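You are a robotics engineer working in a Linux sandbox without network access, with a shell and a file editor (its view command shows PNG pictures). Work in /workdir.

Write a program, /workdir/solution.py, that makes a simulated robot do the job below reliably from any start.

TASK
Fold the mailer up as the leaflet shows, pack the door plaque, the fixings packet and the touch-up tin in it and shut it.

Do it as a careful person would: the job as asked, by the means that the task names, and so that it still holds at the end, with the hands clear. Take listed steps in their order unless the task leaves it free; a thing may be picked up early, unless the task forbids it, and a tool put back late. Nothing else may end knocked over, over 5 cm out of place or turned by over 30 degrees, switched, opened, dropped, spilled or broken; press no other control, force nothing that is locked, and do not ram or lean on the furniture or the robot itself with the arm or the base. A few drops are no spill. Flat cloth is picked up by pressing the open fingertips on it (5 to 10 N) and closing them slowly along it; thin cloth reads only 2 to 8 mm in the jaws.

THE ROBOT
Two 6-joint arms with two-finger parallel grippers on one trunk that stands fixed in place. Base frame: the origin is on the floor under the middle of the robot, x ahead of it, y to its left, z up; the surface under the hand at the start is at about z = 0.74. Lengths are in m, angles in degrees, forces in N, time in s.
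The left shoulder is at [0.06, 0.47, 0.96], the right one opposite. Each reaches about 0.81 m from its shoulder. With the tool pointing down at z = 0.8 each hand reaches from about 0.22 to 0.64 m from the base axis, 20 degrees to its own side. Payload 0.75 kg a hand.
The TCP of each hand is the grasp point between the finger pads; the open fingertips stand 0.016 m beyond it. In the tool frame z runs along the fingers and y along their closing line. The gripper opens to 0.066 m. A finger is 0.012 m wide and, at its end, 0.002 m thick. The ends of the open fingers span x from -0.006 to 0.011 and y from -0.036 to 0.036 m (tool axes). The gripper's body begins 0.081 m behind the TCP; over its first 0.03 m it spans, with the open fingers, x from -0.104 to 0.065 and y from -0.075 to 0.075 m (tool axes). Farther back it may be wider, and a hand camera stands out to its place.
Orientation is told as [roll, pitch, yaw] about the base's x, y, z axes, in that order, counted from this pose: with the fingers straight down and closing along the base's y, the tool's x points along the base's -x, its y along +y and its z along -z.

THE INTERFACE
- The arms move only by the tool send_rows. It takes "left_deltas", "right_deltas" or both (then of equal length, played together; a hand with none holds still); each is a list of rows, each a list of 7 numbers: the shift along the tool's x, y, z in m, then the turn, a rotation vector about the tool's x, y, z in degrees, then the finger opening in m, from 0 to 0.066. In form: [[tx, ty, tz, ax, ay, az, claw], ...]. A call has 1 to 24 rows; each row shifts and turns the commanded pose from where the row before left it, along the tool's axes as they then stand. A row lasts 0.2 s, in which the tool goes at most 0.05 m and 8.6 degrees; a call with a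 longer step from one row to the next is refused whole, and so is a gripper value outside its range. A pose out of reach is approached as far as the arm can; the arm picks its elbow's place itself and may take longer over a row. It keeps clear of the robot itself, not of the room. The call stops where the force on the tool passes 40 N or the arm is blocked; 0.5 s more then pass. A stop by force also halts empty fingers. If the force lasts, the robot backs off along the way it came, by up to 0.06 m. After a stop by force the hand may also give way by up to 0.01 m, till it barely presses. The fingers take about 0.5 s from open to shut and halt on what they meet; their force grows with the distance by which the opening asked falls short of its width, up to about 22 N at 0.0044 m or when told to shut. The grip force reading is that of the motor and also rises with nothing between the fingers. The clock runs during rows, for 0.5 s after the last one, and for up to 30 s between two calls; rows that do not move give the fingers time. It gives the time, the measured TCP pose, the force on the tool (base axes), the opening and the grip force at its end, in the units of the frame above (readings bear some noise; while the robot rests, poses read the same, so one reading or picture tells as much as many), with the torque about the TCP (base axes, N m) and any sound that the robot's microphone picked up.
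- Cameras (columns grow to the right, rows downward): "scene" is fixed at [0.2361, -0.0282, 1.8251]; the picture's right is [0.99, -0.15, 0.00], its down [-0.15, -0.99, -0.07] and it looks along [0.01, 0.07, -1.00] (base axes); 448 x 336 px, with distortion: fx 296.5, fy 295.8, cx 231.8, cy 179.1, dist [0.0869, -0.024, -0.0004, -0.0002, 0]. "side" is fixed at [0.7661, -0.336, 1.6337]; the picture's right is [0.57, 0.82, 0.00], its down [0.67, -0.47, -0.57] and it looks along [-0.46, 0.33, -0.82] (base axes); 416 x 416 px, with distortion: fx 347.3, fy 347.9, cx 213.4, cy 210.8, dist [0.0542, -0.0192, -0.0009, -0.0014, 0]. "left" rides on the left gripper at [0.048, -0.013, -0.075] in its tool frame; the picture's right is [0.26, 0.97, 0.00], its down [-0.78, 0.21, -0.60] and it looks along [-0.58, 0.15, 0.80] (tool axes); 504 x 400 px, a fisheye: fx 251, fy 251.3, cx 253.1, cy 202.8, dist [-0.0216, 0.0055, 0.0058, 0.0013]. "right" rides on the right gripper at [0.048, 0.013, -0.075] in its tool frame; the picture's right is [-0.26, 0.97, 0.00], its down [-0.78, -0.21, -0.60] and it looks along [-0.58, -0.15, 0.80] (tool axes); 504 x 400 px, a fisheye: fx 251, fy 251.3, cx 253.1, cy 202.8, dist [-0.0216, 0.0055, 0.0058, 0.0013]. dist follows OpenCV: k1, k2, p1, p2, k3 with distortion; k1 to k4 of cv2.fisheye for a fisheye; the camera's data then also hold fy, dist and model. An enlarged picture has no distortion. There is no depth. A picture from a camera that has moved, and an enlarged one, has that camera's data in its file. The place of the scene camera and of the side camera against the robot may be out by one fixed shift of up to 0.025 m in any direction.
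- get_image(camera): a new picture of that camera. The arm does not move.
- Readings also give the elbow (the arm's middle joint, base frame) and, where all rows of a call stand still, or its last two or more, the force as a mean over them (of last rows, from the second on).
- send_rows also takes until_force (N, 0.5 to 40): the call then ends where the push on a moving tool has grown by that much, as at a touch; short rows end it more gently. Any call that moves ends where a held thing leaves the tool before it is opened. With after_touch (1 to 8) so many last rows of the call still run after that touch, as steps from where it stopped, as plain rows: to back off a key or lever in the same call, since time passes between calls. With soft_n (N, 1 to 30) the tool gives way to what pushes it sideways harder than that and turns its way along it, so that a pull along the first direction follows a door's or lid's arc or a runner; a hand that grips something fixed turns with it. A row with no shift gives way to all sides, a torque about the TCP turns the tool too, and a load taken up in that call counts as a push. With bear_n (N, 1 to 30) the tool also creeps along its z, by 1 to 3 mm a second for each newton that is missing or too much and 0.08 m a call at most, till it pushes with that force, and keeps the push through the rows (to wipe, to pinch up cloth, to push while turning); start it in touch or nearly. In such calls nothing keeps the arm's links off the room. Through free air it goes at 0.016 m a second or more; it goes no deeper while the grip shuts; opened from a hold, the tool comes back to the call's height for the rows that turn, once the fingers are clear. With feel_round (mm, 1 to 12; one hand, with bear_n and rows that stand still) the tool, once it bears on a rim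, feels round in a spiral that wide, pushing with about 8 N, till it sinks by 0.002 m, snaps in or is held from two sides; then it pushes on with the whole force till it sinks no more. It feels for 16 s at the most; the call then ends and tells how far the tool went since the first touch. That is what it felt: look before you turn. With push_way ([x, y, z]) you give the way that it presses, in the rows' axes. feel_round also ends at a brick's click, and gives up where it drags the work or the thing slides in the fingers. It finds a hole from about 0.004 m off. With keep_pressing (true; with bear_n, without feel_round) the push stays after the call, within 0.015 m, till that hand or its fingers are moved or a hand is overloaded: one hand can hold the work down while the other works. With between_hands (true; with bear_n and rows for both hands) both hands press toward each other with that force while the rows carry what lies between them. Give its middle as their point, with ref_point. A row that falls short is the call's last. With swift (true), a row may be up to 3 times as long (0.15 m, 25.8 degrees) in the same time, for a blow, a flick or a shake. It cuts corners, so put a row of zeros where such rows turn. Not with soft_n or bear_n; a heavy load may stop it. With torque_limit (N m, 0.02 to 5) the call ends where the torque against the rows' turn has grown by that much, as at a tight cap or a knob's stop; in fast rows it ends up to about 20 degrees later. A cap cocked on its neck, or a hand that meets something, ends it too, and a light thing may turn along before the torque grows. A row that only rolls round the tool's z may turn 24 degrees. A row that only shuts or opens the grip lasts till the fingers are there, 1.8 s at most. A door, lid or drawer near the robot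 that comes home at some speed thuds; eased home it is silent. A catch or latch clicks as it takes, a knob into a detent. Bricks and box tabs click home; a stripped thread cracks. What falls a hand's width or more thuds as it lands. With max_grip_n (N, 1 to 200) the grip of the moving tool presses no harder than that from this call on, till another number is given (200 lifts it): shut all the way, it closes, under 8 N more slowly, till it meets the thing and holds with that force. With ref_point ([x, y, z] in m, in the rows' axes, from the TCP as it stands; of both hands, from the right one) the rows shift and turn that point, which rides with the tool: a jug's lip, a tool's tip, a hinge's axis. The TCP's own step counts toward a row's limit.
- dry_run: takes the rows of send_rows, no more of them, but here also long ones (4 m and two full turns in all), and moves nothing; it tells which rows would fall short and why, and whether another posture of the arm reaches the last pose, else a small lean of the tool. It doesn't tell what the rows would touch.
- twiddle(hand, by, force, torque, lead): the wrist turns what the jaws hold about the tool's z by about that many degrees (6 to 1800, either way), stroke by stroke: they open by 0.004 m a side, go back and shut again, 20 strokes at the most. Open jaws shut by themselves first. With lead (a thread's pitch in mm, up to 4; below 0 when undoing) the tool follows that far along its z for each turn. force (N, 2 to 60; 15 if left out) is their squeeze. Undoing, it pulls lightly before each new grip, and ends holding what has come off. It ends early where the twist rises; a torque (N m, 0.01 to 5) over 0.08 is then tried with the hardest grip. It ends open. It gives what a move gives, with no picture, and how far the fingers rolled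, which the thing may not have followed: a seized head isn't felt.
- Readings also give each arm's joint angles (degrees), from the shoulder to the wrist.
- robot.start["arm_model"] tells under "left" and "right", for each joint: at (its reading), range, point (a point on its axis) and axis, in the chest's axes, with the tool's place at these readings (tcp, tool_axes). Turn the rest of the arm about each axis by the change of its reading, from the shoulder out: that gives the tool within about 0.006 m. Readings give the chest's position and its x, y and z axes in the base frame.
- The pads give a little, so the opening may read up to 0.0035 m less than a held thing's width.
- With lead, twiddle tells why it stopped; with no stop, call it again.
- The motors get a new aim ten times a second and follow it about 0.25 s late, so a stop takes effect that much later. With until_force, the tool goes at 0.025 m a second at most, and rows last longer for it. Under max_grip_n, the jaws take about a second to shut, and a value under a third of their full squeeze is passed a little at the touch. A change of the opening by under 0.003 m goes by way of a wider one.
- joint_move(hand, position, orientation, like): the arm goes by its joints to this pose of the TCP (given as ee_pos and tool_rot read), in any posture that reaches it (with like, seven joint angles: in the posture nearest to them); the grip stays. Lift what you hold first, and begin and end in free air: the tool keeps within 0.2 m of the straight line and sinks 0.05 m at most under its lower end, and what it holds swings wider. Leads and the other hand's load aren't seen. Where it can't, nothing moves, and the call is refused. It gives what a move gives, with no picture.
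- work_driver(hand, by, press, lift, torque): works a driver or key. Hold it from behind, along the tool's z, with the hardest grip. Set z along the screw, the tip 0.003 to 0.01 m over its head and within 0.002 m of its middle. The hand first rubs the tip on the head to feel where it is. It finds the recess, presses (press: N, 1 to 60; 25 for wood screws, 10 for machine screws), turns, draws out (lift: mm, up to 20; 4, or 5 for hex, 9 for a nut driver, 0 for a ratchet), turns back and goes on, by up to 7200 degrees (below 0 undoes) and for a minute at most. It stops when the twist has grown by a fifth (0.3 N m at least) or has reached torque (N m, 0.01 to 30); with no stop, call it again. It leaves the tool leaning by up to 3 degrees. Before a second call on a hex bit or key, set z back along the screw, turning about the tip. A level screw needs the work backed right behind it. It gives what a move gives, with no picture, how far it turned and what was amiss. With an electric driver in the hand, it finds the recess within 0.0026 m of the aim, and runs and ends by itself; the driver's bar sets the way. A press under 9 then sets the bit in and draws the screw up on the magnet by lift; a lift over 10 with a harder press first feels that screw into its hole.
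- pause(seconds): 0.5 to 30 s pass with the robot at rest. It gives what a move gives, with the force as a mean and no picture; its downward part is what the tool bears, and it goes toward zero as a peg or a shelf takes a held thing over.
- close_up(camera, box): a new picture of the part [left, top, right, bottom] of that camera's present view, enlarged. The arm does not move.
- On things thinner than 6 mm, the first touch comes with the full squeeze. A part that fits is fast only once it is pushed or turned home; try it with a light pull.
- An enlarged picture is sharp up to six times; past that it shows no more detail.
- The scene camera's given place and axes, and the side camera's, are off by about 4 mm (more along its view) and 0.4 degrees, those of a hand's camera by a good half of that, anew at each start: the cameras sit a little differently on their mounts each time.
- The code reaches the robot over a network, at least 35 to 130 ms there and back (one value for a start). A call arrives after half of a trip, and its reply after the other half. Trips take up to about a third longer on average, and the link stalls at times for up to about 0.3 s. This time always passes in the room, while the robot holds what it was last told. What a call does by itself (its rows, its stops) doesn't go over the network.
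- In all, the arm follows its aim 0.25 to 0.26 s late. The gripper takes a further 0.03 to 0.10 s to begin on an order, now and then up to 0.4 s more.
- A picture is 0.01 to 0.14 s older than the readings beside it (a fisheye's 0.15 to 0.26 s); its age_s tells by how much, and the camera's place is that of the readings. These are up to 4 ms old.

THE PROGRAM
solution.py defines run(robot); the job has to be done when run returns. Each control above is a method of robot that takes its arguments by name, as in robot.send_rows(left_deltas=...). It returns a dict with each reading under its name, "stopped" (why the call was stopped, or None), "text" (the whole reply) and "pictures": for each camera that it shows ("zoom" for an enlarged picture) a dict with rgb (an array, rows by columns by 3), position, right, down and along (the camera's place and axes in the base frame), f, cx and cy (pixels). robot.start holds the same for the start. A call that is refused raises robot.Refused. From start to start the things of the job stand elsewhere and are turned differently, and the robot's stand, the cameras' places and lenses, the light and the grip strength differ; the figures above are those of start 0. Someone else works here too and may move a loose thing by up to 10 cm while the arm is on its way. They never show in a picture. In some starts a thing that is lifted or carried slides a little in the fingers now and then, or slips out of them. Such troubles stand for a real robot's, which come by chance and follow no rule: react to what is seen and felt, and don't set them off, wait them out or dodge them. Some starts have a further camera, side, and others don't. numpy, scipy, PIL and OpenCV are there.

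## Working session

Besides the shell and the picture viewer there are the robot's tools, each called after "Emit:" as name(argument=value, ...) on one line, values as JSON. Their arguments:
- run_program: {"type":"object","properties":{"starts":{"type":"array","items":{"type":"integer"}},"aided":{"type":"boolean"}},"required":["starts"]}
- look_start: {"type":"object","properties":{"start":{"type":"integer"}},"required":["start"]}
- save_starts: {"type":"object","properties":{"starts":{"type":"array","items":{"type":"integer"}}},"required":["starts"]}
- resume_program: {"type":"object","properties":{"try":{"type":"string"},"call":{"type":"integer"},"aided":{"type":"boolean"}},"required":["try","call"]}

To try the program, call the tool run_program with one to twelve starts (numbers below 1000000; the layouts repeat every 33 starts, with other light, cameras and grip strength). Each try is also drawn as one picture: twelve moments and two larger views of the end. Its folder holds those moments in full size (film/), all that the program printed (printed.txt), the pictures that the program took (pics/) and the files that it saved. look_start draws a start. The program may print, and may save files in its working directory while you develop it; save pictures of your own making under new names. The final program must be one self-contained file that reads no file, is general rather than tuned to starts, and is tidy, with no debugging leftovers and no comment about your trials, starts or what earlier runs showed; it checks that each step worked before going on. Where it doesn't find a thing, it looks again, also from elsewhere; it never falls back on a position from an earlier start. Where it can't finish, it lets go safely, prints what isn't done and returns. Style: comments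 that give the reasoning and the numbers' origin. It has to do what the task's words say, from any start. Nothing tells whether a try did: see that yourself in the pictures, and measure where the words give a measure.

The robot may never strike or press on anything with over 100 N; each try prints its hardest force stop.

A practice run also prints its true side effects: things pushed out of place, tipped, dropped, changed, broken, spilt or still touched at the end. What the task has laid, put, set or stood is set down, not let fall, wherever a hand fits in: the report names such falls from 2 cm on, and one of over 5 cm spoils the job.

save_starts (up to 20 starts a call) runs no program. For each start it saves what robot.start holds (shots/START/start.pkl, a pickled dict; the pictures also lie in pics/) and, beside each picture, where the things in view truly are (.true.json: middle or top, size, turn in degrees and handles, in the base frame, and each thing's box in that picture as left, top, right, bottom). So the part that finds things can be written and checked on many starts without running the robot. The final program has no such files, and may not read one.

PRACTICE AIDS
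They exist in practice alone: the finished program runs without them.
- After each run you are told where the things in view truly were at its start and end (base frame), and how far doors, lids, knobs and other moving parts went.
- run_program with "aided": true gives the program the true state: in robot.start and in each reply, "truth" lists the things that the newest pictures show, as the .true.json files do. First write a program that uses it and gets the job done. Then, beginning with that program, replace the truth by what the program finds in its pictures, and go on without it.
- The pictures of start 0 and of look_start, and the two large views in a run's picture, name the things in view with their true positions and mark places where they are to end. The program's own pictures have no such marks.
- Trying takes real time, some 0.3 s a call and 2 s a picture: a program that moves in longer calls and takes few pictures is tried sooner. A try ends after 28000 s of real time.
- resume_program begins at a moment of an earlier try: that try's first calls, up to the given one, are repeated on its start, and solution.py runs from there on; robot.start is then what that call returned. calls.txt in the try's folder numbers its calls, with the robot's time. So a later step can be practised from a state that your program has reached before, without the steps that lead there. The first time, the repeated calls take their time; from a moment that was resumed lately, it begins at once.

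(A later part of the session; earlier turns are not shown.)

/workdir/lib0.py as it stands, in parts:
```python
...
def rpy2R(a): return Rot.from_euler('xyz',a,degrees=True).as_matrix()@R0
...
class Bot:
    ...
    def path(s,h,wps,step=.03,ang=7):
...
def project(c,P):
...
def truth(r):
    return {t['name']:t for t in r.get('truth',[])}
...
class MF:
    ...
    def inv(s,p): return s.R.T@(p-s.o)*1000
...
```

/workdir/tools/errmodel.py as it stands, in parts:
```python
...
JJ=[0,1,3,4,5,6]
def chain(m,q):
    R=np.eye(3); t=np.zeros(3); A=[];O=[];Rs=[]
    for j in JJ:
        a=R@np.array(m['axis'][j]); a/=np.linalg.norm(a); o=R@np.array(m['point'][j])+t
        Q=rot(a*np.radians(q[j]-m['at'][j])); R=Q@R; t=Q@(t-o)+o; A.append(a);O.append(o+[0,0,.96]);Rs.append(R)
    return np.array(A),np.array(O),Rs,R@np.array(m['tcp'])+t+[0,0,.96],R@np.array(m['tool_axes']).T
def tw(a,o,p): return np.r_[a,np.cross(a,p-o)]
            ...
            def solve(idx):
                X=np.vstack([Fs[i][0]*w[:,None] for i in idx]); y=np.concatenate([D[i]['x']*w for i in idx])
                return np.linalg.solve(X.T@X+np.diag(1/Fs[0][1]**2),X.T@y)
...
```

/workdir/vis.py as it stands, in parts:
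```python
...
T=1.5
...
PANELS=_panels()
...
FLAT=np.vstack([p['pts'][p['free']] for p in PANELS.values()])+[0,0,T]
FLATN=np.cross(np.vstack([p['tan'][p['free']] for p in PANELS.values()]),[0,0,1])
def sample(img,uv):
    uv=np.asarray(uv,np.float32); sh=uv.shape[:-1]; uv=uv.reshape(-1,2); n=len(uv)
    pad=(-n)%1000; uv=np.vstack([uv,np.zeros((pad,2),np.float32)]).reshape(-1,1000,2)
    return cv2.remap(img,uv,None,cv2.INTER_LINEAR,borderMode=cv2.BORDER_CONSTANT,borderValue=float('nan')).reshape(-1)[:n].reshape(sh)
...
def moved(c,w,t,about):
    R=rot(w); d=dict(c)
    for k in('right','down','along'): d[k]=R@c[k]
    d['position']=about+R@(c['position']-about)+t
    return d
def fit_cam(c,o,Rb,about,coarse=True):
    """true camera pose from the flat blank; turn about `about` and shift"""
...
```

View /workdir/view/a.png

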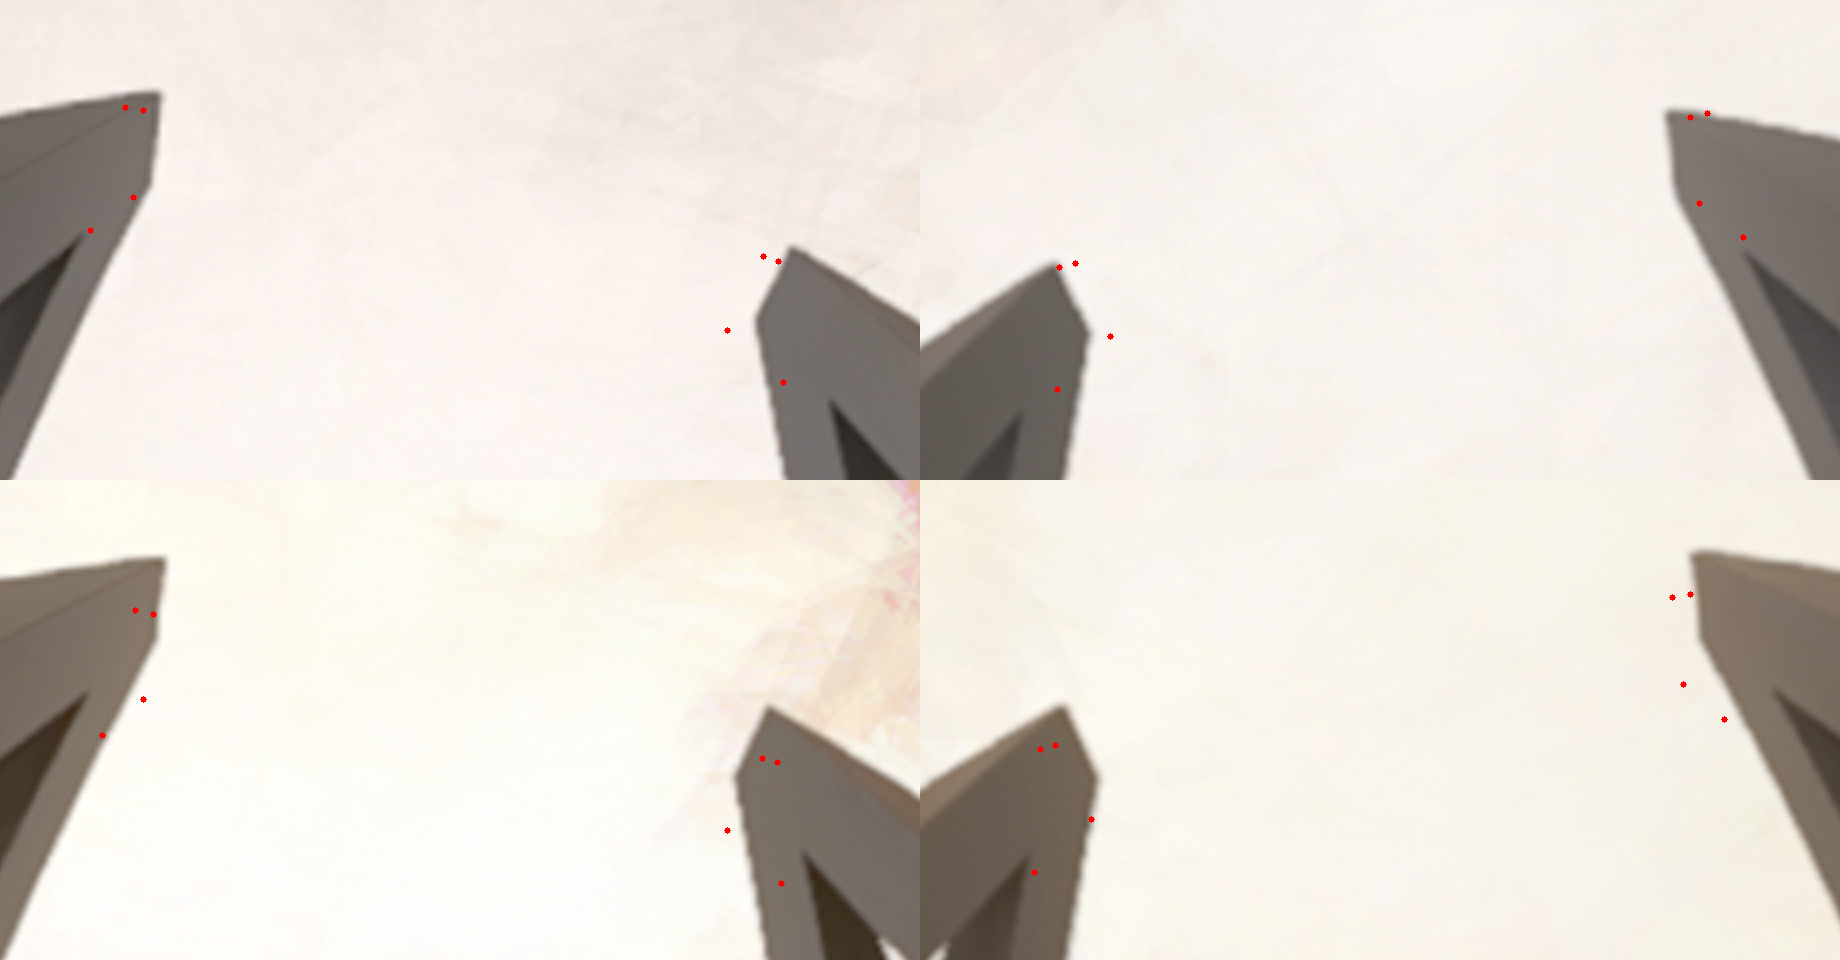

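```bash
cd /workdir; cat > tools/fingerfit.py <<'E'
import sys; sys.path.insert(0,'/workdir')
from lib0 import *; from vis import *
import pickle
from scipy.optimize import least_squares
def toolcam(e,h,c):
    p=np.array(e[h+'_ee_pos']); R=rpy2R(e[h+'_tool_rot']); d=dict(c)
    d['position']=R.T@(c['position']-p)
    for k in('right','down','along'): d[k]=R.T@c[k]
    return d
def lines(m,g):
    xa,za,xb,zb,cx,cy,ay,dx,dy=m; P=[];Tn=[]
    for s in(1,-1):
        S=np.array([1,s,1]); A=np.array([xa,g,za]);B=np.array([xb,g,zb]);C=np.array([cx,g+cy,-30]);A2=np.array([xa,g+ay,za]);D=np.array([dx,g+dy,-15])
        for a,b,ts in((A,B,np.linspace(.2,.8,6)),(B,C,np.linspace(.06,.8,10)),(D,A2,np.linspace(.2,.92,10))):
            for t in ts: P.append((a+(b-a)*t)*S); Tn.append((b-a)/np.linalg.norm(b-a)*S*s)
    return np.array(P)/1e3,np.array(Tn)
def search(c,I,P,Tn,r):
    uv=project(c,P); t=project(c,P+Tn*1e-4)-uv; n=np.stack([-t[:,1],t[:,0]],1); n/=np.linalg.norm(n,axis=1,keepdims=True)
    d=np.arange(-r-1.5,r+1.6,.25); pr=sample(I,uv[:,None]+d[None,:,None]*n[:,None]); gr=pr[:,12:]-pr[:,:-12]; dd=d[6:-6]
    j=gr.argmax(1); return uv+dd[j][:,None]*n,n,gr.max(1)
m=np.array([5,16,-5,16,-20,5,1.5,15,17.]); D=[]
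for s in range(36):
    st=pickle.load(open(f'shots/{s}/start.pkl','rb'))
    for h in('left','right'):
        c=toolcam(st,h,st['pictures'][h]); I=cv2.GaussianBlur(np.minimum(c['rgb'][...,0],150).astype(np.float32),(0,0),.6)
        D.append(dict(c=c,I=I,g=33.1,x=np.zeros(6),h=h,s=s))
sig=np.r_[[.004]*3,[.003]*3]
mc=lambda d,x:moved(d['c'],x[:3],x[3:],d['c']['position'])
for r in(16,12,8,5,3,3,2,2):
    for d in D:
        P,Tn=lines(m,d['g']); d['tg'],d['n'],g=search(mc(d,d['x']),d['I'],P,Tn,r); d['w']=(g>20)*1.
    def res(d,m,x): return np.sum((project(mc(d,x),lines(m,d['g'])[0])-d['tg'])*d['n'],1)
    for it in range(3):
        H=np.eye(9)*1e-3; b=np.zeros(9)
        for d in D:
            r0=res(d,m,d['x']); w=d['w']/(1+(r0/max(.5,r/5))**2)**2/.3**2
            Jx=np.stack([(res(d,m,d['x']+1e-6*e)-r0)/1e-6 for e in np.eye(6)],1); Jm=np.stack([(res(d,m+1e-3*e,d['x'])-r0)/1e-3 for e in np.eye(9)],1)
            Hx=Jx.T@(Jx*w[:,None])+np.diag(1/sig**2); bx=Jx.T@(w*r0)+d['x']/sig**2; C=Jx.T@(Jm*w[:,None]); Hi=np.linalg.inv(Hx)
            H+=Jm.T@(Jm*w[:,None])-C.T@Hi@C; b+=Jm.T@(w*r0)-C.T@Hi@bx; d['u']=(Hi,bx,C); d['r']=r0
        dm=-np.linalg.solve(H,b); m+=dm
        for d in D: Hi,bx,C=d['u']; d['x']-=Hi@(bx+C@dm)
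    print(r,m.round(2),np.median([np.median(np.abs(d['r'])) for d in D]),np.mean([(np.abs(d['r'])<.7).mean() for d in D]))
X=np.array([d['x'] for d in D]); print('mean',np.degrees(X[:,:3].mean(0)),X[:,3:].mean(0)*1e3,'std',np.degrees(X[:,:3].std(0)),X[:,3:].std(0)*1e3)
for d in D:
    if d['s'] in(27,17): print(d['s'],d['h'],np.degrees(d['x'][:3]).round(2),(d['x'][3:]*1e3).round(1),(np.abs(d['r'])<.7).mean())
print(np.array([d['c']['position']*[1,1 if d['h']=='right' else -1,1] for d in D]).mean(0),np.array([d['c']['position']*[1,1 if d['h']=='right' else -1,1] for d in D]).std(0))
E
python3 tools/fingerfit.py
```

```text
16 [  7.66  17.38  -2.08  14.85 -18.01   4.24   1.01  14.71  12.12] 0.23013958387525923 0.9014423076923078
12 [  7.74  16.13  -1.62  16.63 -18.09   4.33   2.11  14.46  14.35] 0.1566713884779818 0.9815705128205128
8 [  7.68  16.31  -1.69  16.35 -18.08   4.33   2.35  14.38  14.77] 0.15863945017004494 0.9775641025641026
5 [  7.73  16.3   -1.68  16.29 -18.02   4.3    2.17  14.39  14.69] 0.17095383036504913 0.9799679487179489
3 [  7.76  16.26  -1.68  16.28 -17.91   4.25   2.09  14.42  14.56] 0.17906511821687016 0.9813034188034189
3 [  7.73  16.27  -1.68  16.28 -17.95   4.27   2.17  14.47  14.42] 0.17077634344673326 0.9770299145299144
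2 [  7.74  16.29  -1.69  16.27 -17.93   4.26   2.12  14.49  14.33] 0.19145945609530557 0.9748931623931626
2 [  7.74  16.28  -1.69  16.27 -17.95   4.27   2.14  14.47  14.4 ] 0.18704232730981069 0.9754273504273504
mean [0.0128 0.     0.035 ] [-0.      0.3086  0.0046] std [0.1228 0.0989 0.1231] [1.6723 1.6487 1.9405]
17 left [ 0.02 -0.13 -0.07] [-0.5 -2.1 -2.7] 0.9615384615384616
17 right [ 0.17 -0.01 -0.01] [-0.8 -2.3 -0.1] 1.0
27 left [ 0.04 -0.04  0.11] [-0.4  0.   1.4] 0.9807692307692307
27 right [-0.18  0.04  0.11] [ 2.2  2.  -0.8] 1.0
[ 0.0476  0.0126 -0.0748] [0.0009 0.0008 0.0002]
```

```bash
cd /workdir; cat > /tmp/a.py <<'E'
import sys; sys.path.insert(0,'/workdir'); sys.path.insert(0,'/workdir/tools')
from errmodel import *
for run in('007_start27','007_start17'):
  st,log=pickle.load(open(f'runs/{run}/cal.pkl','rb'))
  for h in('left','right'):
    m=st['arm_model'][h]; E=[];DQ=[];prev=None
    for e in log:
        q=np.array(e[h+'_joint angles']); A,O,*_=chain(m,q); p=np.array(e[h+'_ee_pos']); R=rpy2R(e[h+'_tool_rot'])
        J=np.array([tw(a,o,p) for a,o in zip(A,O)]).T; c=e['cmd'][h]
        err=np.degrees(np.linalg.solve(J,np.r_[Rot.from_matrix(c[1]@R.T).as_rotvec(),c[0]-p]))
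        if prev is not None and np.abs(err).max()<3: E.append(err); DQ.append((q-prev)[JJ])
        prev=q
    E=np.array(E);DQ=np.array(DQ); print(run,h,len(E))
    for j in range(6):
        a=E[DQ[:,j]>4,j]; b=E[DQ[:,j]<-4,j]; print('  j',j,'pos %.2f±%.2f'%(np.median(a),a.std()),'neg %.2f±%.2f'%(np.median(b),b.std()), np.sort(E[:,j])[[0,5,10,-10,-5,-1]].round(2))
E
python3 /tmp/a.py
```

```text
007_start27 left 27
  j 0 pos 0.14±0.04 neg 0.00±0.13 [-0.32 -0.04  0.01  0.13  0.18  0.29]
  j 1 pos 0.83±0.23 neg -1.10±0.42 [-2.17 -1.12 -0.86  0.55  0.88  1.06]
  j 2 pos 0.34±0.23 neg -0.48±0.38 [-1.11 -0.5  -0.44  0.15  0.43  0.65]
  j 3 pos -0.14±0.41 neg -0.22±0.37 [-1.4  -0.68 -0.24 -0.11  0.03  0.17]
  j 4 pos 0.43±0.33 neg -0.10±0.25 [-0.62 -0.23 -0.07  0.24  0.49  0.9 ]
  j 5 pos 0.47±0.30 neg 0.11±0.39 [-0.15  0.04  0.2   0.49  0.59  1.36]
007_start27 right 26
  j 0 pos 0.15±0.11 neg -0.10±0.09 [-0.18 -0.09 -0.03  0.13  0.2   0.31]
  j 1 pos 0.42±0.23 neg -1.09±0.34 [-1.94 -1.09 -0.34  0.32  0.49  0.75]
  j 2 pos 0.22±0.29 neg -0.17±0.31 [-0.58 -0.19 -0.    0.23  0.55  0.75]
  j 3 pos 0.29±0.31 neg 0.07±0.19 [-0.22 -0.02  0.12  0.22  0.38  0.93]
  j 4 pos 0.00±0.22 neg -0.22±0.17 [-0.58 -0.25 -0.17 -0.05  0.08  0.39]
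  j 5 pos 0.08±0.15 neg -0.18±0.39 [-1.23 -0.21 -0.1   0.01  0.18  0.27]
007_start17 left 27
  j 0 pos 0.11±0.13 neg -0.05±0.37 [-1.11 -0.12 -0.    0.13  0.24  0.4 ]
  j 1 pos 0.71±0.51 neg -1.02±0.44 [-1.8  -1.06 -0.76  0.29  0.71  1.01]
  j 2 pos 0.05±0.18 neg -0.52±0.57 [-1.18 -0.54 -0.19  0.05  0.32  0.74]
  j 3 pos -0.52±0.59 neg -0.56±0.50 [-1.8  -0.97 -0.65 -0.51 -0.31  0.89]
  j 4 pos 0.26±0.37 neg -0.18±0.26 [-0.79 -0.26 -0.18  0.18  0.47  1.19]
  j 5 pos 0.53±0.59 neg 0.25±0.45 [-0.48  0.07  0.18  0.56  0.96  1.8 ]
007_start17 right 26
  j 0 pos 0.13±0.10 neg -0.20±0.16 [-0.48 -0.17 -0.1   0.09  0.17  0.32]
  j 1 pos 0.38±0.15 neg -1.18±0.41 [-2.03 -1.18 -0.31  0.28  0.47  0.66]
  j 2 pos 0.28±0.31 neg -0.20±0.36 [-0.88 -0.28 -0.    0.21  0.38  0.8 ]
  j 3 pos 0.39±0.24 neg 0.21±0.23 [-0.33  0.13  0.26  0.37  0.45  0.99]
  j 4 pos 0.08±0.20 neg 0.01±0.27 [-0.53 -0.23  0.01  0.09  0.3   0.47]
  j 5 pos 0.00±0.24 neg -0.27±0.26 [-0.95 -0.36 -0.22 -0.13  0.1   0.37]
```

```bash
cd /workdir; cat > core.py <<'E'
import numpy as np
import cv2
from scipy.optimize import least_squares
from scipy.spatial.transform import Rotation

HANDS = ("left", "right")
TABLE = 0.74
R_DOWN = np.diag([-1.0, 1.0, -1.0])
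TIP = np.array([0.003, 0.0, 0.0163])
MAX_OPEN = 0.066
JOINTS = [0, 1, 3, 4, 5, 6]
LAG = np.radians([0.12, 0.75, 0.25, 0.0, 0.1, 0.1])


def rot(v):
    return cv2.Rodrigues(np.asarray(v, float))[0]


def rotvec(R):
    return Rotation.from_matrix(R).as_rotvec()


def unit(v):
    v = np.asarray(v, float)
    return v / np.linalg.norm(v)


def frame(z, y):
    z = unit(z)
    y = unit(np.asarray(y, float) - z * np.dot(y, z))
    return np.stack([np.cross(y, z), y, z], 1)


def project(c, P):
    P = np.atleast_2d(P) - c["position"]
    x, y, z = P @ c["right"], P @ c["down"], P @ c["along"]
    if c.get("model") == "fisheye":
        r = np.hypot(x, y) + 1e-12
        th = np.minimum(np.arctan2(r, z), 1.5)
        k = c["dist"]
        d = th * (1 + k[0] * th**2 + k[1] * th**4 + k[2] * th**6 + k[3] * th**8)
        u, v = d * x / r, d * y / r
    else:
        z = np.maximum(z, 1e-3)
        u, v = x / z, y / z
        if c.get("model") == "radial":
            k1, k2, p1, p2, k3 = c["dist"]
            r2 = np.minimum(u * u + v * v, 1.5)
            s = 1 + k1 * r2 + k2 * r2**2 + k3 * r2**3
            u, v = (u * s + 2 * p1 * u * v + p2 * (r2 + 2 * u * u),
                    v * s + p1 * (r2 + 2 * v * v) + 2 * p2 * u * v)
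    return np.stack([c["f"] * u + c["cx"], c.get("fy", c["f"]) * v + c["cy"]], 1)


def carried(c, R, t):
    """The camera after the rigid motion x -> R x + t."""
    d = dict(c, position=R @ c["position"] + t)
    for k in ("right", "down", "along"):
        d[k] = R @ c[k]
    return d


def nudged(c, x, about):
    R = rot(x[:3])
    return carried(c, R, about - R @ about + x[3:])


class Arm:
    """th: 6 joint offsets, 3 base shift, 2 base tilt, 6 camera mount"""
    PRIOR = np.r_[[0.03, 0.02, 0.02, 0.07, 0.07, 0.05], [0.01] * 3, [0.002] * 2, [0.003] * 3, [0.0025] * 3]

    def __init__(self, name, start):
        m = start["arm_model"][name]
        self.name = name
        chest, axes = np.array(start["chest position"]), np.array(start["chest axes"]).T
        self.at = np.radians(m["at"])[JOINTS]
        self.limits = np.radians(m["range"])[JOINTS]
        self.axes = [axes @ unit(m["axis"][j]) for j in JOINTS]
        self.points = [chest + axes @ m["point"][j] for j in JOINTS]
        self.tcp = chest + axes @ m["tcp"]
        self.tool = Rotation.from_matrix(axes @ np.array(m["tool_axes"]).T).as_matrix()
        self.th = np.zeros(17)
        self.read(start)
        self.aim = self.pose_read
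        self.goal_q = self.q.copy()
        self.side = np.zeros(6)
        self.bias = np.zeros(6)
        self.grip = min(self.opening, MAX_OPEN)

    def fk(self, q):
        R, t, A, O = np.eye(3), np.zeros(3), [], []
        for a, o, d in zip(self.axes, self.points, q - self.at):
            a, o = R @ a, R @ o + t
            Q = rot(a * d)
            R, t = Q @ R, Q @ (t - o) + o
            A.append(a)
            O.append(o)
        p = R @ self.tcp + t
        return p, R @ self.tool, np.vstack([np.transpose(A), np.cross(A, p - np.array(O)).T])

    def true(self, q, th=None):
        th = self.th if th is None else th
        p, R, J = self.fk(q + th[:6])
        Q = rot([th[9], th[10], 0])
        return self.points[1] + Q @ (p - self.points[1]) + th[6:9], Q @ R, J

    def ik(self, p, R, q, model=None):
        for _ in range(40):
            p1, R1, J = (model or self.true)(q)
            e = np.r_[rotvec(R @ R1.T), p - p1]
            if np.abs(e).max() < 1e-5:
                return q
            dq = np.linalg.solve(J.T @ J + 1e-6 * np.eye(6), J.T @ e)
            q = q + dq * min(1, 0.3 / np.abs(dq).max())
        return None

    def read(self, r):
        n = self.name
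        R = Rotation.from_euler("xyz", r[n + "_tool_rot"], degrees=True).as_matrix() @ R_DOWN
        self.pose_read = (np.array(r[n + "_ee_pos"]), R)
        q = np.radians(r[n + "_joint angles"])[JOINTS]
        fine = self.ik(*self.pose_read, q, self.fk)
        self.q = fine if fine is not None and np.abs(fine - q).max() < 0.01 else q
        self.opening = r[n + "_opening"]
        self.force = np.array(r[n + "_wrist_force"])

    @property
    def pose(self):
        return self.true(self.q)[:2]

    @property
    def goal(self):
        return self.true(self.goal_q)[:2]

    def in_tool(self, c):
        p, R = self.pose_read
        return carried(c, R.T, -R.T @ p)

    def camera(self, c_tool, q=None, th=None):
        th = self.th if th is None else th
        p, R, _ = self.true(self.q if q is None else q, th)
        return carried(nudged(c_tool, th[11:], c_tool["position"]), R, p)

    def row(self, q, grip):
        self.side = np.clip(self.side + (q - self.goal_q) / np.radians(0.15), -1, 1)
        self.goal_q, self.grip = q, grip
        p, R, _ = self.fk(q + self.side * LAG + self.bias)
        p0, R0 = self.aim
        self.aim = (p, R)
        return [*map(float, R0.T @ (p - p0)), *map(float, np.degrees(rotvec(R0.T @ R))), float(grip)]

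    def resync(self):
        self.aim = self.pose_read
        self.goal_q = self.q.copy()
        self.side[:] = 0


class Trouble(Exception):
    pass


class Body:
    def __init__(self, robot):
        self.robot = robot
        self.reply = robot.start
        self.arm = {h: Arm(h, robot.start) for h in HANDS}
        self.sounds = []

    def take(self, r):
        self.reply = r
        for a in self.arm.values():
            a.read(r)
        return r

    def jump(self, hand, p, R):
        a = self.arm[hand]
        q = a.ik(np.asarray(p, float), R, a.goal_q)
        p, R, _ = a.fk(q)
        rpy = Rotation.from_matrix(R @ R_DOWN).as_euler("xyz", degrees=True)
        like = np.insert(np.degrees(q), 2, 0)
        self.take(self.robot.joint_move(hand=hand, position=p.tolist(), orientation=rpy.tolist(), like=like.tolist()))
        a.aim, a.goal_q = (p, R), q
        a.side[:] = 0

    def move(self, step=0.025, turn=6.5, **ways):
        """ways: hand -> list of (p, R, opening); the hands pass their n-th waypoints together."""
        opts = {k: ways.pop(k) for k in list(ways) if k not in HANDS}
        ways = {h: w for h, w in ways.items() if w}
        state = {h: (*self.arm[h].goal, self.arm[h].grip, self.arm[h].goal_q) for h in ways}
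        plan = {h: [] for h in ways}
        for i in range(max(map(len, ways.values()))):
            legs, n = {}, 1
            for h, w in ways.items():
                p, R, g, _ = state[h]
                p2, R2, g2 = w[i] if i < len(w) and w[i] is not None else (p, R, g)
                legs[h] = (p2 - p, rotvec(R.T @ R2), g if g2 is None else g2)
                n = max(n, np.linalg.norm(legs[h][0]) / step, np.degrees(np.linalg.norm(legs[h][1])) / turn)
            n = int(np.ceil(n - 1e-3))
            for h, (dp, dr, g) in legs.items():
                p, R, _, q = state[h]
                a = self.arm[h]
                for k in range(1, n + 1):
                    q = a.ik(p + dp * k / n, R @ rot(dr * k / n), q)
                    if q is None or np.any(q < a.limits[:, 0]) or np.any(q > a.limits[:, 1]):
                        raise Trouble(f"the {h} hand cannot reach {np.round(p + dp * k / n, 3)} {q if q is None else np.degrees(q).round()}")
                    plan[h].append((q, g))
                state[h] = (p + dp, R @ rot(dr), g, q)
        total = len(next(iter(plan.values())))
        for k in range(0, total, 24):
            if not self.send({h: plan[h][k:k + 24] for h in plan}, **opts):
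                return False
        return True

    def send(self, plan, **opts):
        rows = {h + "_deltas": [self.arm[h].row(q, g) for q, g in plan[h]] for h in plan}
        r = self.take(self.robot.send_rows(**rows, **opts))
        extra = [l for l in r["text"].split("\n") if not l.startswith(("time", "left", "right", "chest"))]
        if extra:
            print("   >>", r["time"], extra)
        if r["stopped"]:
            for a in self.arm.values():
                a.resync()
        return not r["stopped"]

    def error(self, hand):
        a = self.arm[hand]
        return a.pose[0] - a.goal[0]

    def settle(self, *hands, tol=0.0008, tries=4):
        for _ in range(tries):
            todo = [h for h in hands if np.linalg.norm(self.error(h)) > tol]
            if not todo:
                return True
            for h in todo:
                a = self.arm[h]
                e = a.goal_q - a.q
                push = a.side * LAG + a.bias + e
                want = np.clip(e / np.radians(0.06), -1, 1)
                same = want * a.side > 0.5
                a.bias = np.where(same, a.bias + 0.8 * e, a.bias + 0.4 * e)
                a.side = np.where(same, a.side, np.clip(a.side + 1.5 * want, -1, 1))
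                a.bias = np.clip(a.bias, -0.015, 0.015)
            self.send({h: [(self.arm[h].goal_q, self.arm[h].grip)] * 2 for h in todo})
        return False
E
cat > vis2.py <<'E'
from core import *
from vis import PANELS, fold, FLAT, FLATN, sample, classes, T, draw

def finger_edges(gap):
    P, along = [], []
    for s in (1, -1):
        a, b = np.array([7.74, 0, 16.3]), np.array([-1.69, 0, 16.3])
        for p, q, ts in ((a, b, np.linspace(.2, .8, 6)), (b, np.array([-17.95, 4.27, -30]), np.linspace(.06, .8, 10)),
                         (np.array([14.47, 14.4, -15]), a + [0, 2.14, 0], np.linspace(.2, .92, 10))):
            P += [((p + (q - p) * t) / 1000 + [0, gap / 2, 0]) * [1, s, 1] for t in ts]
            along += [unit(q - p) * [s, 1, s]] * len(ts)
    return np.array(P), np.array(along)

def gauss_newton(f, x, prior, scale, rounds=3):
    for _ in range(rounds):
        r = f(x)
        J = np.stack([(f(x + 1e-5 * e) - r) / 1e-5 for e in np.eye(len(x))], 1)
        w = 1 / (1 + (r / scale) ** 2) ** 2
        H = J.T @ (J * w[:, None])
        x = x - np.linalg.solve(H + np.diag(prior ** -2.), J.T @ (w * r) + x / prior ** 2)
    return x, r, H

def fit_mount(c, gap):
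    I = cv2.GaussianBlur(np.minimum(c["rgb"][..., 0], 150).astype(np.float32), (0, 0), .6)
    P, along = finger_edges(gap)
    x = np.zeros(6)
    for r in (20, 12, 8, 5, 3, 2, 2):
        cc = nudged(c, x, c["position"])
        uv = project(cc, P)
        t = project(cc, P + along * 1e-4) - uv
        n = t[:, ::-1] * [-1, 1] / np.linalg.norm(t, axis=1, keepdims=True)
        d = np.arange(-r - 1.5, r + 1.6, .25)
        prof = sample(I, uv[:, None] + d[:, None] * n[:, None])
        rise = prof[:, 12:] - prof[:, :-12]
        target, ok = uv + d[6:-6][rise.argmax(1)][:, None] * n, rise.max(1) > 15
        x, res, H = gauss_newton(lambda x: np.sum((project(nudged(c, x, c["position"]), P) - target) * n, 1)[ok],
                                 x, 3 * Arm.PRIOR[11:], max(.5, r / 5))
    return x, H, np.sum(np.abs(res) < .7) / len(P)

def cam_axes(c):
    return np.stack([c["right"], c["down"], c["along"]], 1)

def sqrt_info(H, floor):
    C = np.linalg.inv(H + np.eye(len(H))) + np.diag(floor ** 2)
    return np.linalg.cholesky(np.linalg.inv(C)).T

def fit_arm(arm, views, mount, box_o, box_R):
    """views: (q, camera in tool axes, fitted camera in the world, point it was fitted about, information)"""
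    def residuals(th):
        out = [th / Arm.PRIOR, mount[1] @ (th[11:] - mount[0])]
        for q, c_tool, seen, about, W in views:
            c = arm.camera(c_tool, q, th)
            Q = cam_axes(seen) @ cam_axes(c).T
            r = W @ np.r_[rotvec(Q), seen["position"] - about - Q @ (c["position"] - about)]
            out.append(r / (1 + r @ r / 25) ** .4)
        return np.concatenate(out)
    s = least_squares(residuals, arm.th, x_scale=Arm.PRIOR)
    return s.x, np.linalg.norm(s.fun[23:].reshape(-1, 6), axis=1)
E
cat > dev.py <<'E'
import sys,time,pickle,os
from core import *
from vis2 import *
from vis import fit_cam
from lib0 import truth, zoom
np.set_printoptions(precision=2,suppress=True,linewidth=200)
SHORT={'front wall':'front','back wall':'back','lid':'lid','tuck flap':'tuck'}
for s,n in(('left','L'),('right','R')):
    for a,b in(('outer wall','outer'),('wall top','top'),('inner wall','inner'),('back ear','earB'),('front ear','earF'),('lid wing','wing')): SHORT[f'{s} {a}']=b+n
def tang(r): return {SHORT[n[7:]]:t['now'] for n,t in truth(r).items() if 'now' in t}
class Box:
    def __init__(s,x,y,yaw): s.set(x,y,yaw)
    def set(s,x,y,yaw): s.o=np.array([x,y,TABLE]); s.yaw=yaw; s.R=rot([0,0,yaw])
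    def p(s,*v): return s.o+s.R@np.array(v,float)/1000
    def inv(s,p): return s.R.T@(p-s.o)*1000
    def pose(s,tip,z,y,g=0,finger=0):
        R=s.R@frame(z,y); return (s.p(*tip)-R@(TIP+[0,finger*g/2,0]),R,g)
    def tip(s,a,finger=0):
        p,R=a.pose; return s.inv(p+R@(TIP+[0,finger*a.opening/2,0])).round(1)
def tbox(r):
    m=truth(r)['mailer']; return Box(*m['centre'][:2],np.radians(m['yaw']))
def tilt(deg,az):
    """tool axis leaning so that the hand lies toward azimuth az (box frame)"""
    a,z=np.radians(deg),np.radians(az); return np.array([-np.sin(a)*np.cos(z),-np.sin(a)*np.sin(z),-np.cos(a)])
def calibrate(B,box):
    views={h:[] for h in HANDS}; pics={h:[] for h in HANDS}
    for (x,y,z,lean,az,yaw) in((150,40,170,0,0,0),(150,110,120,15,0,-35),(190,60,90,35,0,-85),(130,-10,130,25,-40,-60),(120,150,110,20,60,10),(130,60,80,15,0,30)):
        W={}
        for h,s in(('left',-1),('right',1)):
            zz=tilt(lean,az)*[s,1,1]; yy=np.array([-np.cos(np.radians(yaw)),s*np.sin(np.radians(yaw)),0])
            W[h]=[box.pose((s*x,y,z),zz,yy,MAX_OPEN),None]
        B.move(**W); B.move(left=[None],right=[None])
        for h in HANDS:
            a=B.arm[h]; ct=a.in_tool(B.robot.get_image(camera=h)['pictures'][h]); pics[h].append(ct)
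            c=a.camera(ct); p=a.pose[0]; f=fit_cam(c,box.p(0,0,T),box.R,p)
            if f and f['n']>80: views[h].append((a.q.copy(),ct,f['cam'],p,sqrt_info(np.linalg.inv(f['cov'])/.5**2,np.r_[[.002]*3,[.0005]*3])))
    for h in HANDS:
        a=B.arm[h]; c=dict(pics[h][0],rgb=np.max([p['rgb'] for p in pics[h]],0)); x,H,q=fit_mount(c,a.opening)
        a.th,r=fit_arm(a,views[h],(x,sqrt_info(H/.4**2,np.r_[[.0005]*3,[.0003]*3])),box.o,box.R)
        print(h,'mount q',q,'res',r,'th',np.degrees(a.th[:6]),a.th[6:9]*1e3,np.degrees(a.th[9:14]),a.th[14:]*1e3)
    return views
def begin(robot):
    B=Body(robot); box=tbox(robot.start)
    for h,s in(('left',1),('right',-1)): B.jump(h,[.33,s*.25,1.0],R_DOWN)
    key='/workdir/cache/th_%d.pkl'%int(1e4*abs(robot.start['left_ee_pos'][0])+1e7*abs(robot.start['right_ee_pos'][1]))
    if os.path.exists(key):
        for h,th in pickle.load(open(key,'rb')).items(): B.arm[h].th=th
    else:
        calibrate(B,box); pickle.dump({h:B.arm[h].th for h in HANDS},open(key.split('/')[-1],'wb'))
    return B,box
def rep(B,box,tag='',f=(0,0)):
    r=B.reply; m=truth(r).get('mailer'); L,R=B.arm['left'],B.arm['right']
    mm='' if not m else f"M{box.inv(np.array(m['centre'])).round(0)} {m['yaw']} t{m['tilt']}"
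    print(tag,r['time'],'L',box.tip(L,f[0]),(box.R.T@L.force).round(0),'R',box.tip(R,f[1]),(box.R.T@R.force).round(0),mm,' '.join(f'{k}={v:.0f}' for k,v in sorted(tang(r).items()) if abs(v)>.9))
E
mkdir -p cache; cat > solution.py <<'E'
import sys; sys.path.insert(0,'/workdir')
from dev import *
def run(robot):
    t0=time.time()
    B,box=begin(robot); print('wall',time.time()-t0)
    dn=[0,0,-1]; yl=[-1,0,0]
    B.move(left=[box.pose((-90,0,100),dn,yl)],right=[box.pose((180,110,100),dn,yl)])
    for z in(30,12):
        B.move(left=[box.pose((-90,0,z),dn,yl)],right=[box.pose((180,110,z),dn,yl)],step=.012); rep(B,box,z)
        for i in range(3): B.settle('left','right',tries=1); rep(B,box,' settle')
    for z in(9,6,4,2,0,-2,-4):
        B.move(left=[box.pose((-90,0,z),dn,yl)],right=[box.pose((180,110,z),dn,yl)],step=.012); rep(B,box,z)
    for z in(0,5,10,20):
        B.move(left=[box.pose((-90,0,z),dn,yl)],right=[box.pose((180,110,z),dn,yl)],step=.012); rep(B,box,z)
    print('wall',time.time()-t0)
E
```

```text
(no output)
```

Emit:
run_program(starts=[27], aided=true)

```text
start 27: the program ran to its end; ended at 49 s after 46 calls; force stops 0; side effects: none; picture: runs/008_start27/film.png
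truly, at the start (base frame, m): mailer middle [0.324, -0.002, 0.741], turned -87.0 degrees; door plaque middle [0.3, 0.336, 0.748], turned 127.0 degrees; mailer inside top [0.328, -0.002, 0.743], turned -87.0 degrees; fixings packet middle [0.381, -0.291, 0.748], turned 132.0 degrees; touch-up tin middle [0.486, -0.314, 0.748], turned -162.0 degrees; mailer left back ear middle [0.403, 0.116, 0.741], turned to 0.0 degrees (shut 90.0, open 0.0); mailer left lid wing middle [0.49, 0.112, 0.741], turned to 0.0 degrees (shut 90.0, open 0.0); mailer left outer wall middle [0.317, 0.124, 0.741], turned to -0.0 degrees (shut 90.0, open 0.0); mailer left wall top middle [0.316, 0.16, 0.741], turned to 0.0 degrees (shut 90.0, open 0.0); mailer back wall middle [0.41, 0.002, 0.741], turned to -0.0 degrees (shut 90.0, open 0.0); mailer left inner wall middle [0.314, 0.195, 0.741], turned to 0.0 degrees (shut 90.0, open 0.0); mailer lid middle [0.495, 0.006, 0.741], turned to -0.0 degrees (shut 90.0, open 0.0); mailer left front ear middle [0.233, 0.107, 0.741], turned to -0.0 degrees (shut 90.0, open 0.0); mailer tuck flap middle [0.576, 0.011, 0.741], turned to -0.0 degrees (shut 90.0, open 0.0); mailer front wall middle [0.238, -0.006, 0.741], turned to 0.0 degrees (shut 90.0, open 0.0); mailer right back ear middle [0.414, -0.111, 0.741], turned to 0.0 degrees (shut 90.0, open 0.0)
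truly, at the end (base frame, m): mailer middle [0.324, -0.003, 0.741], turned -87.0 degrees; door plaque middle [0.3, 0.336, 0.748], turned 127.0 degrees; mailer inside top [0.328, -0.003, 0.743], turned -87.0 degrees; fixings packet middle [0.381, -0.291, 0.748], turned 132.0 degrees; touch-up tin middle [0.486, -0.314, 0.748], turned -162.0 degrees; mailer left outer wall middle [0.318, 0.123, 0.742], turned to 0.0 degrees (shut 90.0, open 0.0); mailer left wall top middle [0.316, 0.159, 0.742], turned to -0.0 degrees (shut 90.0, open 0.0); mailer right back ear middle [0.415, -0.113, 0.741], turned to -0.0 degrees (shut 90.0, open 0.0); mailer left back ear middle [0.404, 0.115, 0.742], turned to 0.0 degrees (shut 90.0, open 0.0); mailer left front ear middle [0.234, 0.106, 0.742], turned to 0.0 degrees (shut 90.0, open 0.0); mailer right lid wing middle [0.501, -0.1, 0.742], turned to 0.0 degrees (shut 90.0, open 0.0); mailer left inner wall middle [0.315, 0.194, 0.742], turned to -0.0 degrees (shut 90.0, open 0.0); mailer right inner wall middle [0.334, -0.2, 0.742], turned to -0.0 degrees (shut 90.0, open 0.0); mailer right wall top middle [0.332, -0.165, 0.742], turned to -0.0 degrees (shut 90.0, open 0.0); mailer right outer wall middle [0.331, -0.129, 0.742], turned to 0.0 degrees (shut 90.0, open 0.0); mailer back wall middle [0.411, 0.001, 0.741], turned to 0.0 degrees (shut 90.0, open 0.0)
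truly, parts that move: mailer left back ear turns from 90 (shut) to 0 (open) degrees: 0 at the start, 0 to 0 on the way, 0 at the end; mailer left lid wing turns from 90 (shut) to 0 (open) degrees: 0 at the start, 0 to 0 on the way, 0 at the end; mailer left outer wall turns from 90 (shut) to 0 (open) degrees: -0 at the start, -0 to -0 on the way, 0 at the end; mailer left wall top turns from 90 (shut) to 0 (open) degrees: 0 at the start, 0 to 0 on the way, -0 at the end; mailer back wall turns from 90 (shut) to 0 (open) degrees: -0 at the start, -0 to -0 on the way, 0 at the end; mailer left inner wall turns from 90 (shut) to 0 (open) degrees: 0 at the start, 0 to 0 on the way, -0 at the end; mailer lid turns from 90 (shut) to 0 (open) degrees: -0 at the start, -0 to -0 on the way, -0 at the end; mailer left front ear turns from 90 (shut) to 0 (open) degrees: -0 at the start, -0 to -0 on the way, 0 at the end
left mount q 1.0 res [1.83 2.04 1.79 1.52 1.34 2.21] th [ 1.12  0.1   0.29 -5.72  0.66 -2.65] [  0.48 -10.24  -0.94] [ 0.24 -0.22 -0.19 -0.02 -0.2 ] [-0.46 -0.95  2.16]
right mount q 0.9423076923076923 res [2.16 1.64 0.95 1.33 1.97 0.94] th [-0.19 -0.16  0.2   1.39 -0.13  0.82] [ 1.8  -0.46 -0.19] [-0.14 -0.14 -0.12  0.04  0.12] [2.19 1.42 0.25]
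wall 68.01706290245056
30 33.2 L [-94.3  -3.3  20.9] [-3. -1.  4.] R [183.4 106.1  20.9] [-2.  2.  5.] M[0. 0. 1.] -87.0 t0 
 settle 34.2 L [-93.8  -2.2  21.2] [-1. -1. -3.] R [182.4 107.3  21.7] [ 6. -6. -4.] M[0. 0. 1.] -87.0 t0 
 settle 35.2 L [-93.5  -1.9  21.6] [ 2.  0. -8.] R [181.3 107.9  21.2] [-10.  15.  -6.] M[0. 0. 1.] -87.0 t0 
 settle 36.1 L [-93.6  -1.5  21.7] [11.  5. -7.] R [181.8 106.6  22.2] [-6.  6. -7.] M[0. 0. 1.] -87.0 t0 
12 37.1 L [-90.8   0.   10.3] [ 2. -0.  5.] R [180.9 107.7   9.6] [-2.  2.  5.] M[0. 0. 1.] -87.0 t0 
 settle 38.1 L [-91.7  -0.2   8.8] [10.  7. -1.] R [180.6 108.6   9.7] [ 5. -9. -1.] M[0. 0. 1.] -87.0 t0 
 settle 39.1 L [-91.9  -0.7   9.6] [-6. -3. -4.] R [180.  109.7  10.9] [ 4. -7. -2.] M[0. 0. 1.] -87.0 t0 
 settle 40.1 L [-91.3  -0.7  10.3] [-4. -3. -3.] R [179.7 110.5  11.1] [-1.  2. -3.] M[0. 0. 1.] -87.0 t0 
9 40.9 L [-90.5  -0.7   8.1] [-8. -5.  5.] R [180.8 109.7   7.3] [-1.  1.  4.] M[0. 0. 1.] -87.0 t0 
6 41.7 L [-90.2  -0.5   5.9] [-7. -4.  6.] R [182.5 107.5   2.1] [ 5. -7.  4.] M[0. 0. 1.] -87.0 t0 
4 42.5 L [-89.3  -0.9   4.5] [-4. -3.  4.] R [182.6 107.4   1. ] [ 1. -3.  6.] M[0. 0. 1.] -87.0 t0 
2 43.3 L [-89.4  -0.8   3.4] [-7. -3.  8.] R [182.5 107.7   0.6] [ 2. -3.  8.] M[0. 0. 1.] -87.0 t0 
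0 44.1 L [-89.1  -0.6   3.3] [-8. -3. 11.] R [182.5 107.8   0.5] [ 3. -6. 11.] M[0. 0. 1.] -87.0 t0 
-2 44.9 L [-88.5  -0.3   3.2] [-7. -2. 12.] R [182.5 107.8   0.5] [ 5. -9. 14.] M[ 1. -0.  1.] -87.0 t0 
-4 45.7 L [-88.3  -0.1   3.2] [-10.  -6.  15.] R [182.3 108.    0.3] [  6. -10.  17.] M[ 1. -0.  1.] -87.0 t0 
0 46.5 L [-88.2  -0.1   3.5] [3. 2. 0.] R [182.4 107.8   0.5] [ 2. -3.  3.] M[ 1. -0.  1.] -87.0 t0 
5 47.3 L [-88.9  -0.4   3.7] [ 3.  2. -5.] R [182.3 107.8   0.5] [-7.  9. -4.] M[ 1. -0.  1.] -87.0 t0 
10 48.1 L [-90.5  -1.6   3.9] [ 1.  1. -7.] R [182.9 107.2   1.3] [-7.  9. -7.] M[ 1. -0.  1.] -87.0 t0 
20 48.9 L [-91.4  -2.2  12.3] [ 3.  2. -9.] R [183.8 106.    9.9] [-2.  2. -7.] M[ 1. -0.  1.] -87.0 t0 
wall 96.99333143234253
```

```bash
cd /workdir; cp runs/008_start27/th_*.pkl cache/; cat > solution.py <<'E'
import sys; sys.path.insert(0,'/workdir')
from dev import *
import core
def run(robot):
    t0=time.time(); core.LAG[:]=0
    B=Body(robot); box=tbox(robot.start); log=[]
    def rec():
        log.append({h:(a.goal_q.copy(),a.q.copy(),a.force.copy(),np.array(B.reply[h+'_torque'])) for h,a in B.arm.items()})
    B.jump('left',[.33,.25,1.0],R_DOWN); print('after jump',B.error('left')*1e3,B.arm['left'].force, B.reply['text'][:80], B.reply['stopped'])
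    B.move(left=[None]); print('then',B.error('left')*1e3,B.arm['left'].force)
    rng=np.random.default_rng(0); P={'left':np.array([-130.,30,90]),'right':np.array([130.,30,90])}
    for i in range(50):
        W={}
        for h,s in(('left',-1),('right',1)):
            if i%5==0: P[h]=np.array([s*rng.uniform(90,200),rng.uniform(-60,200),rng.uniform(60,120)]); P[h+'z']=tilt(rng.uniform(0,25),90-s*90)
            elif i%5<4: P[h]=P[h]+rng.uniform(-1,1,3)*[0,20,10,4][i%5]
            W[h]=[box.pose(P[h],P[h+'z'],[-1,0,0])]
        B.move(**W,step=.025); rec()
    pickle.dump((robot.start['arm_model'],log),open('lag.pkl','wb'))
    print('wall',time.time()-t0)
E
```

```text
(no output)
```

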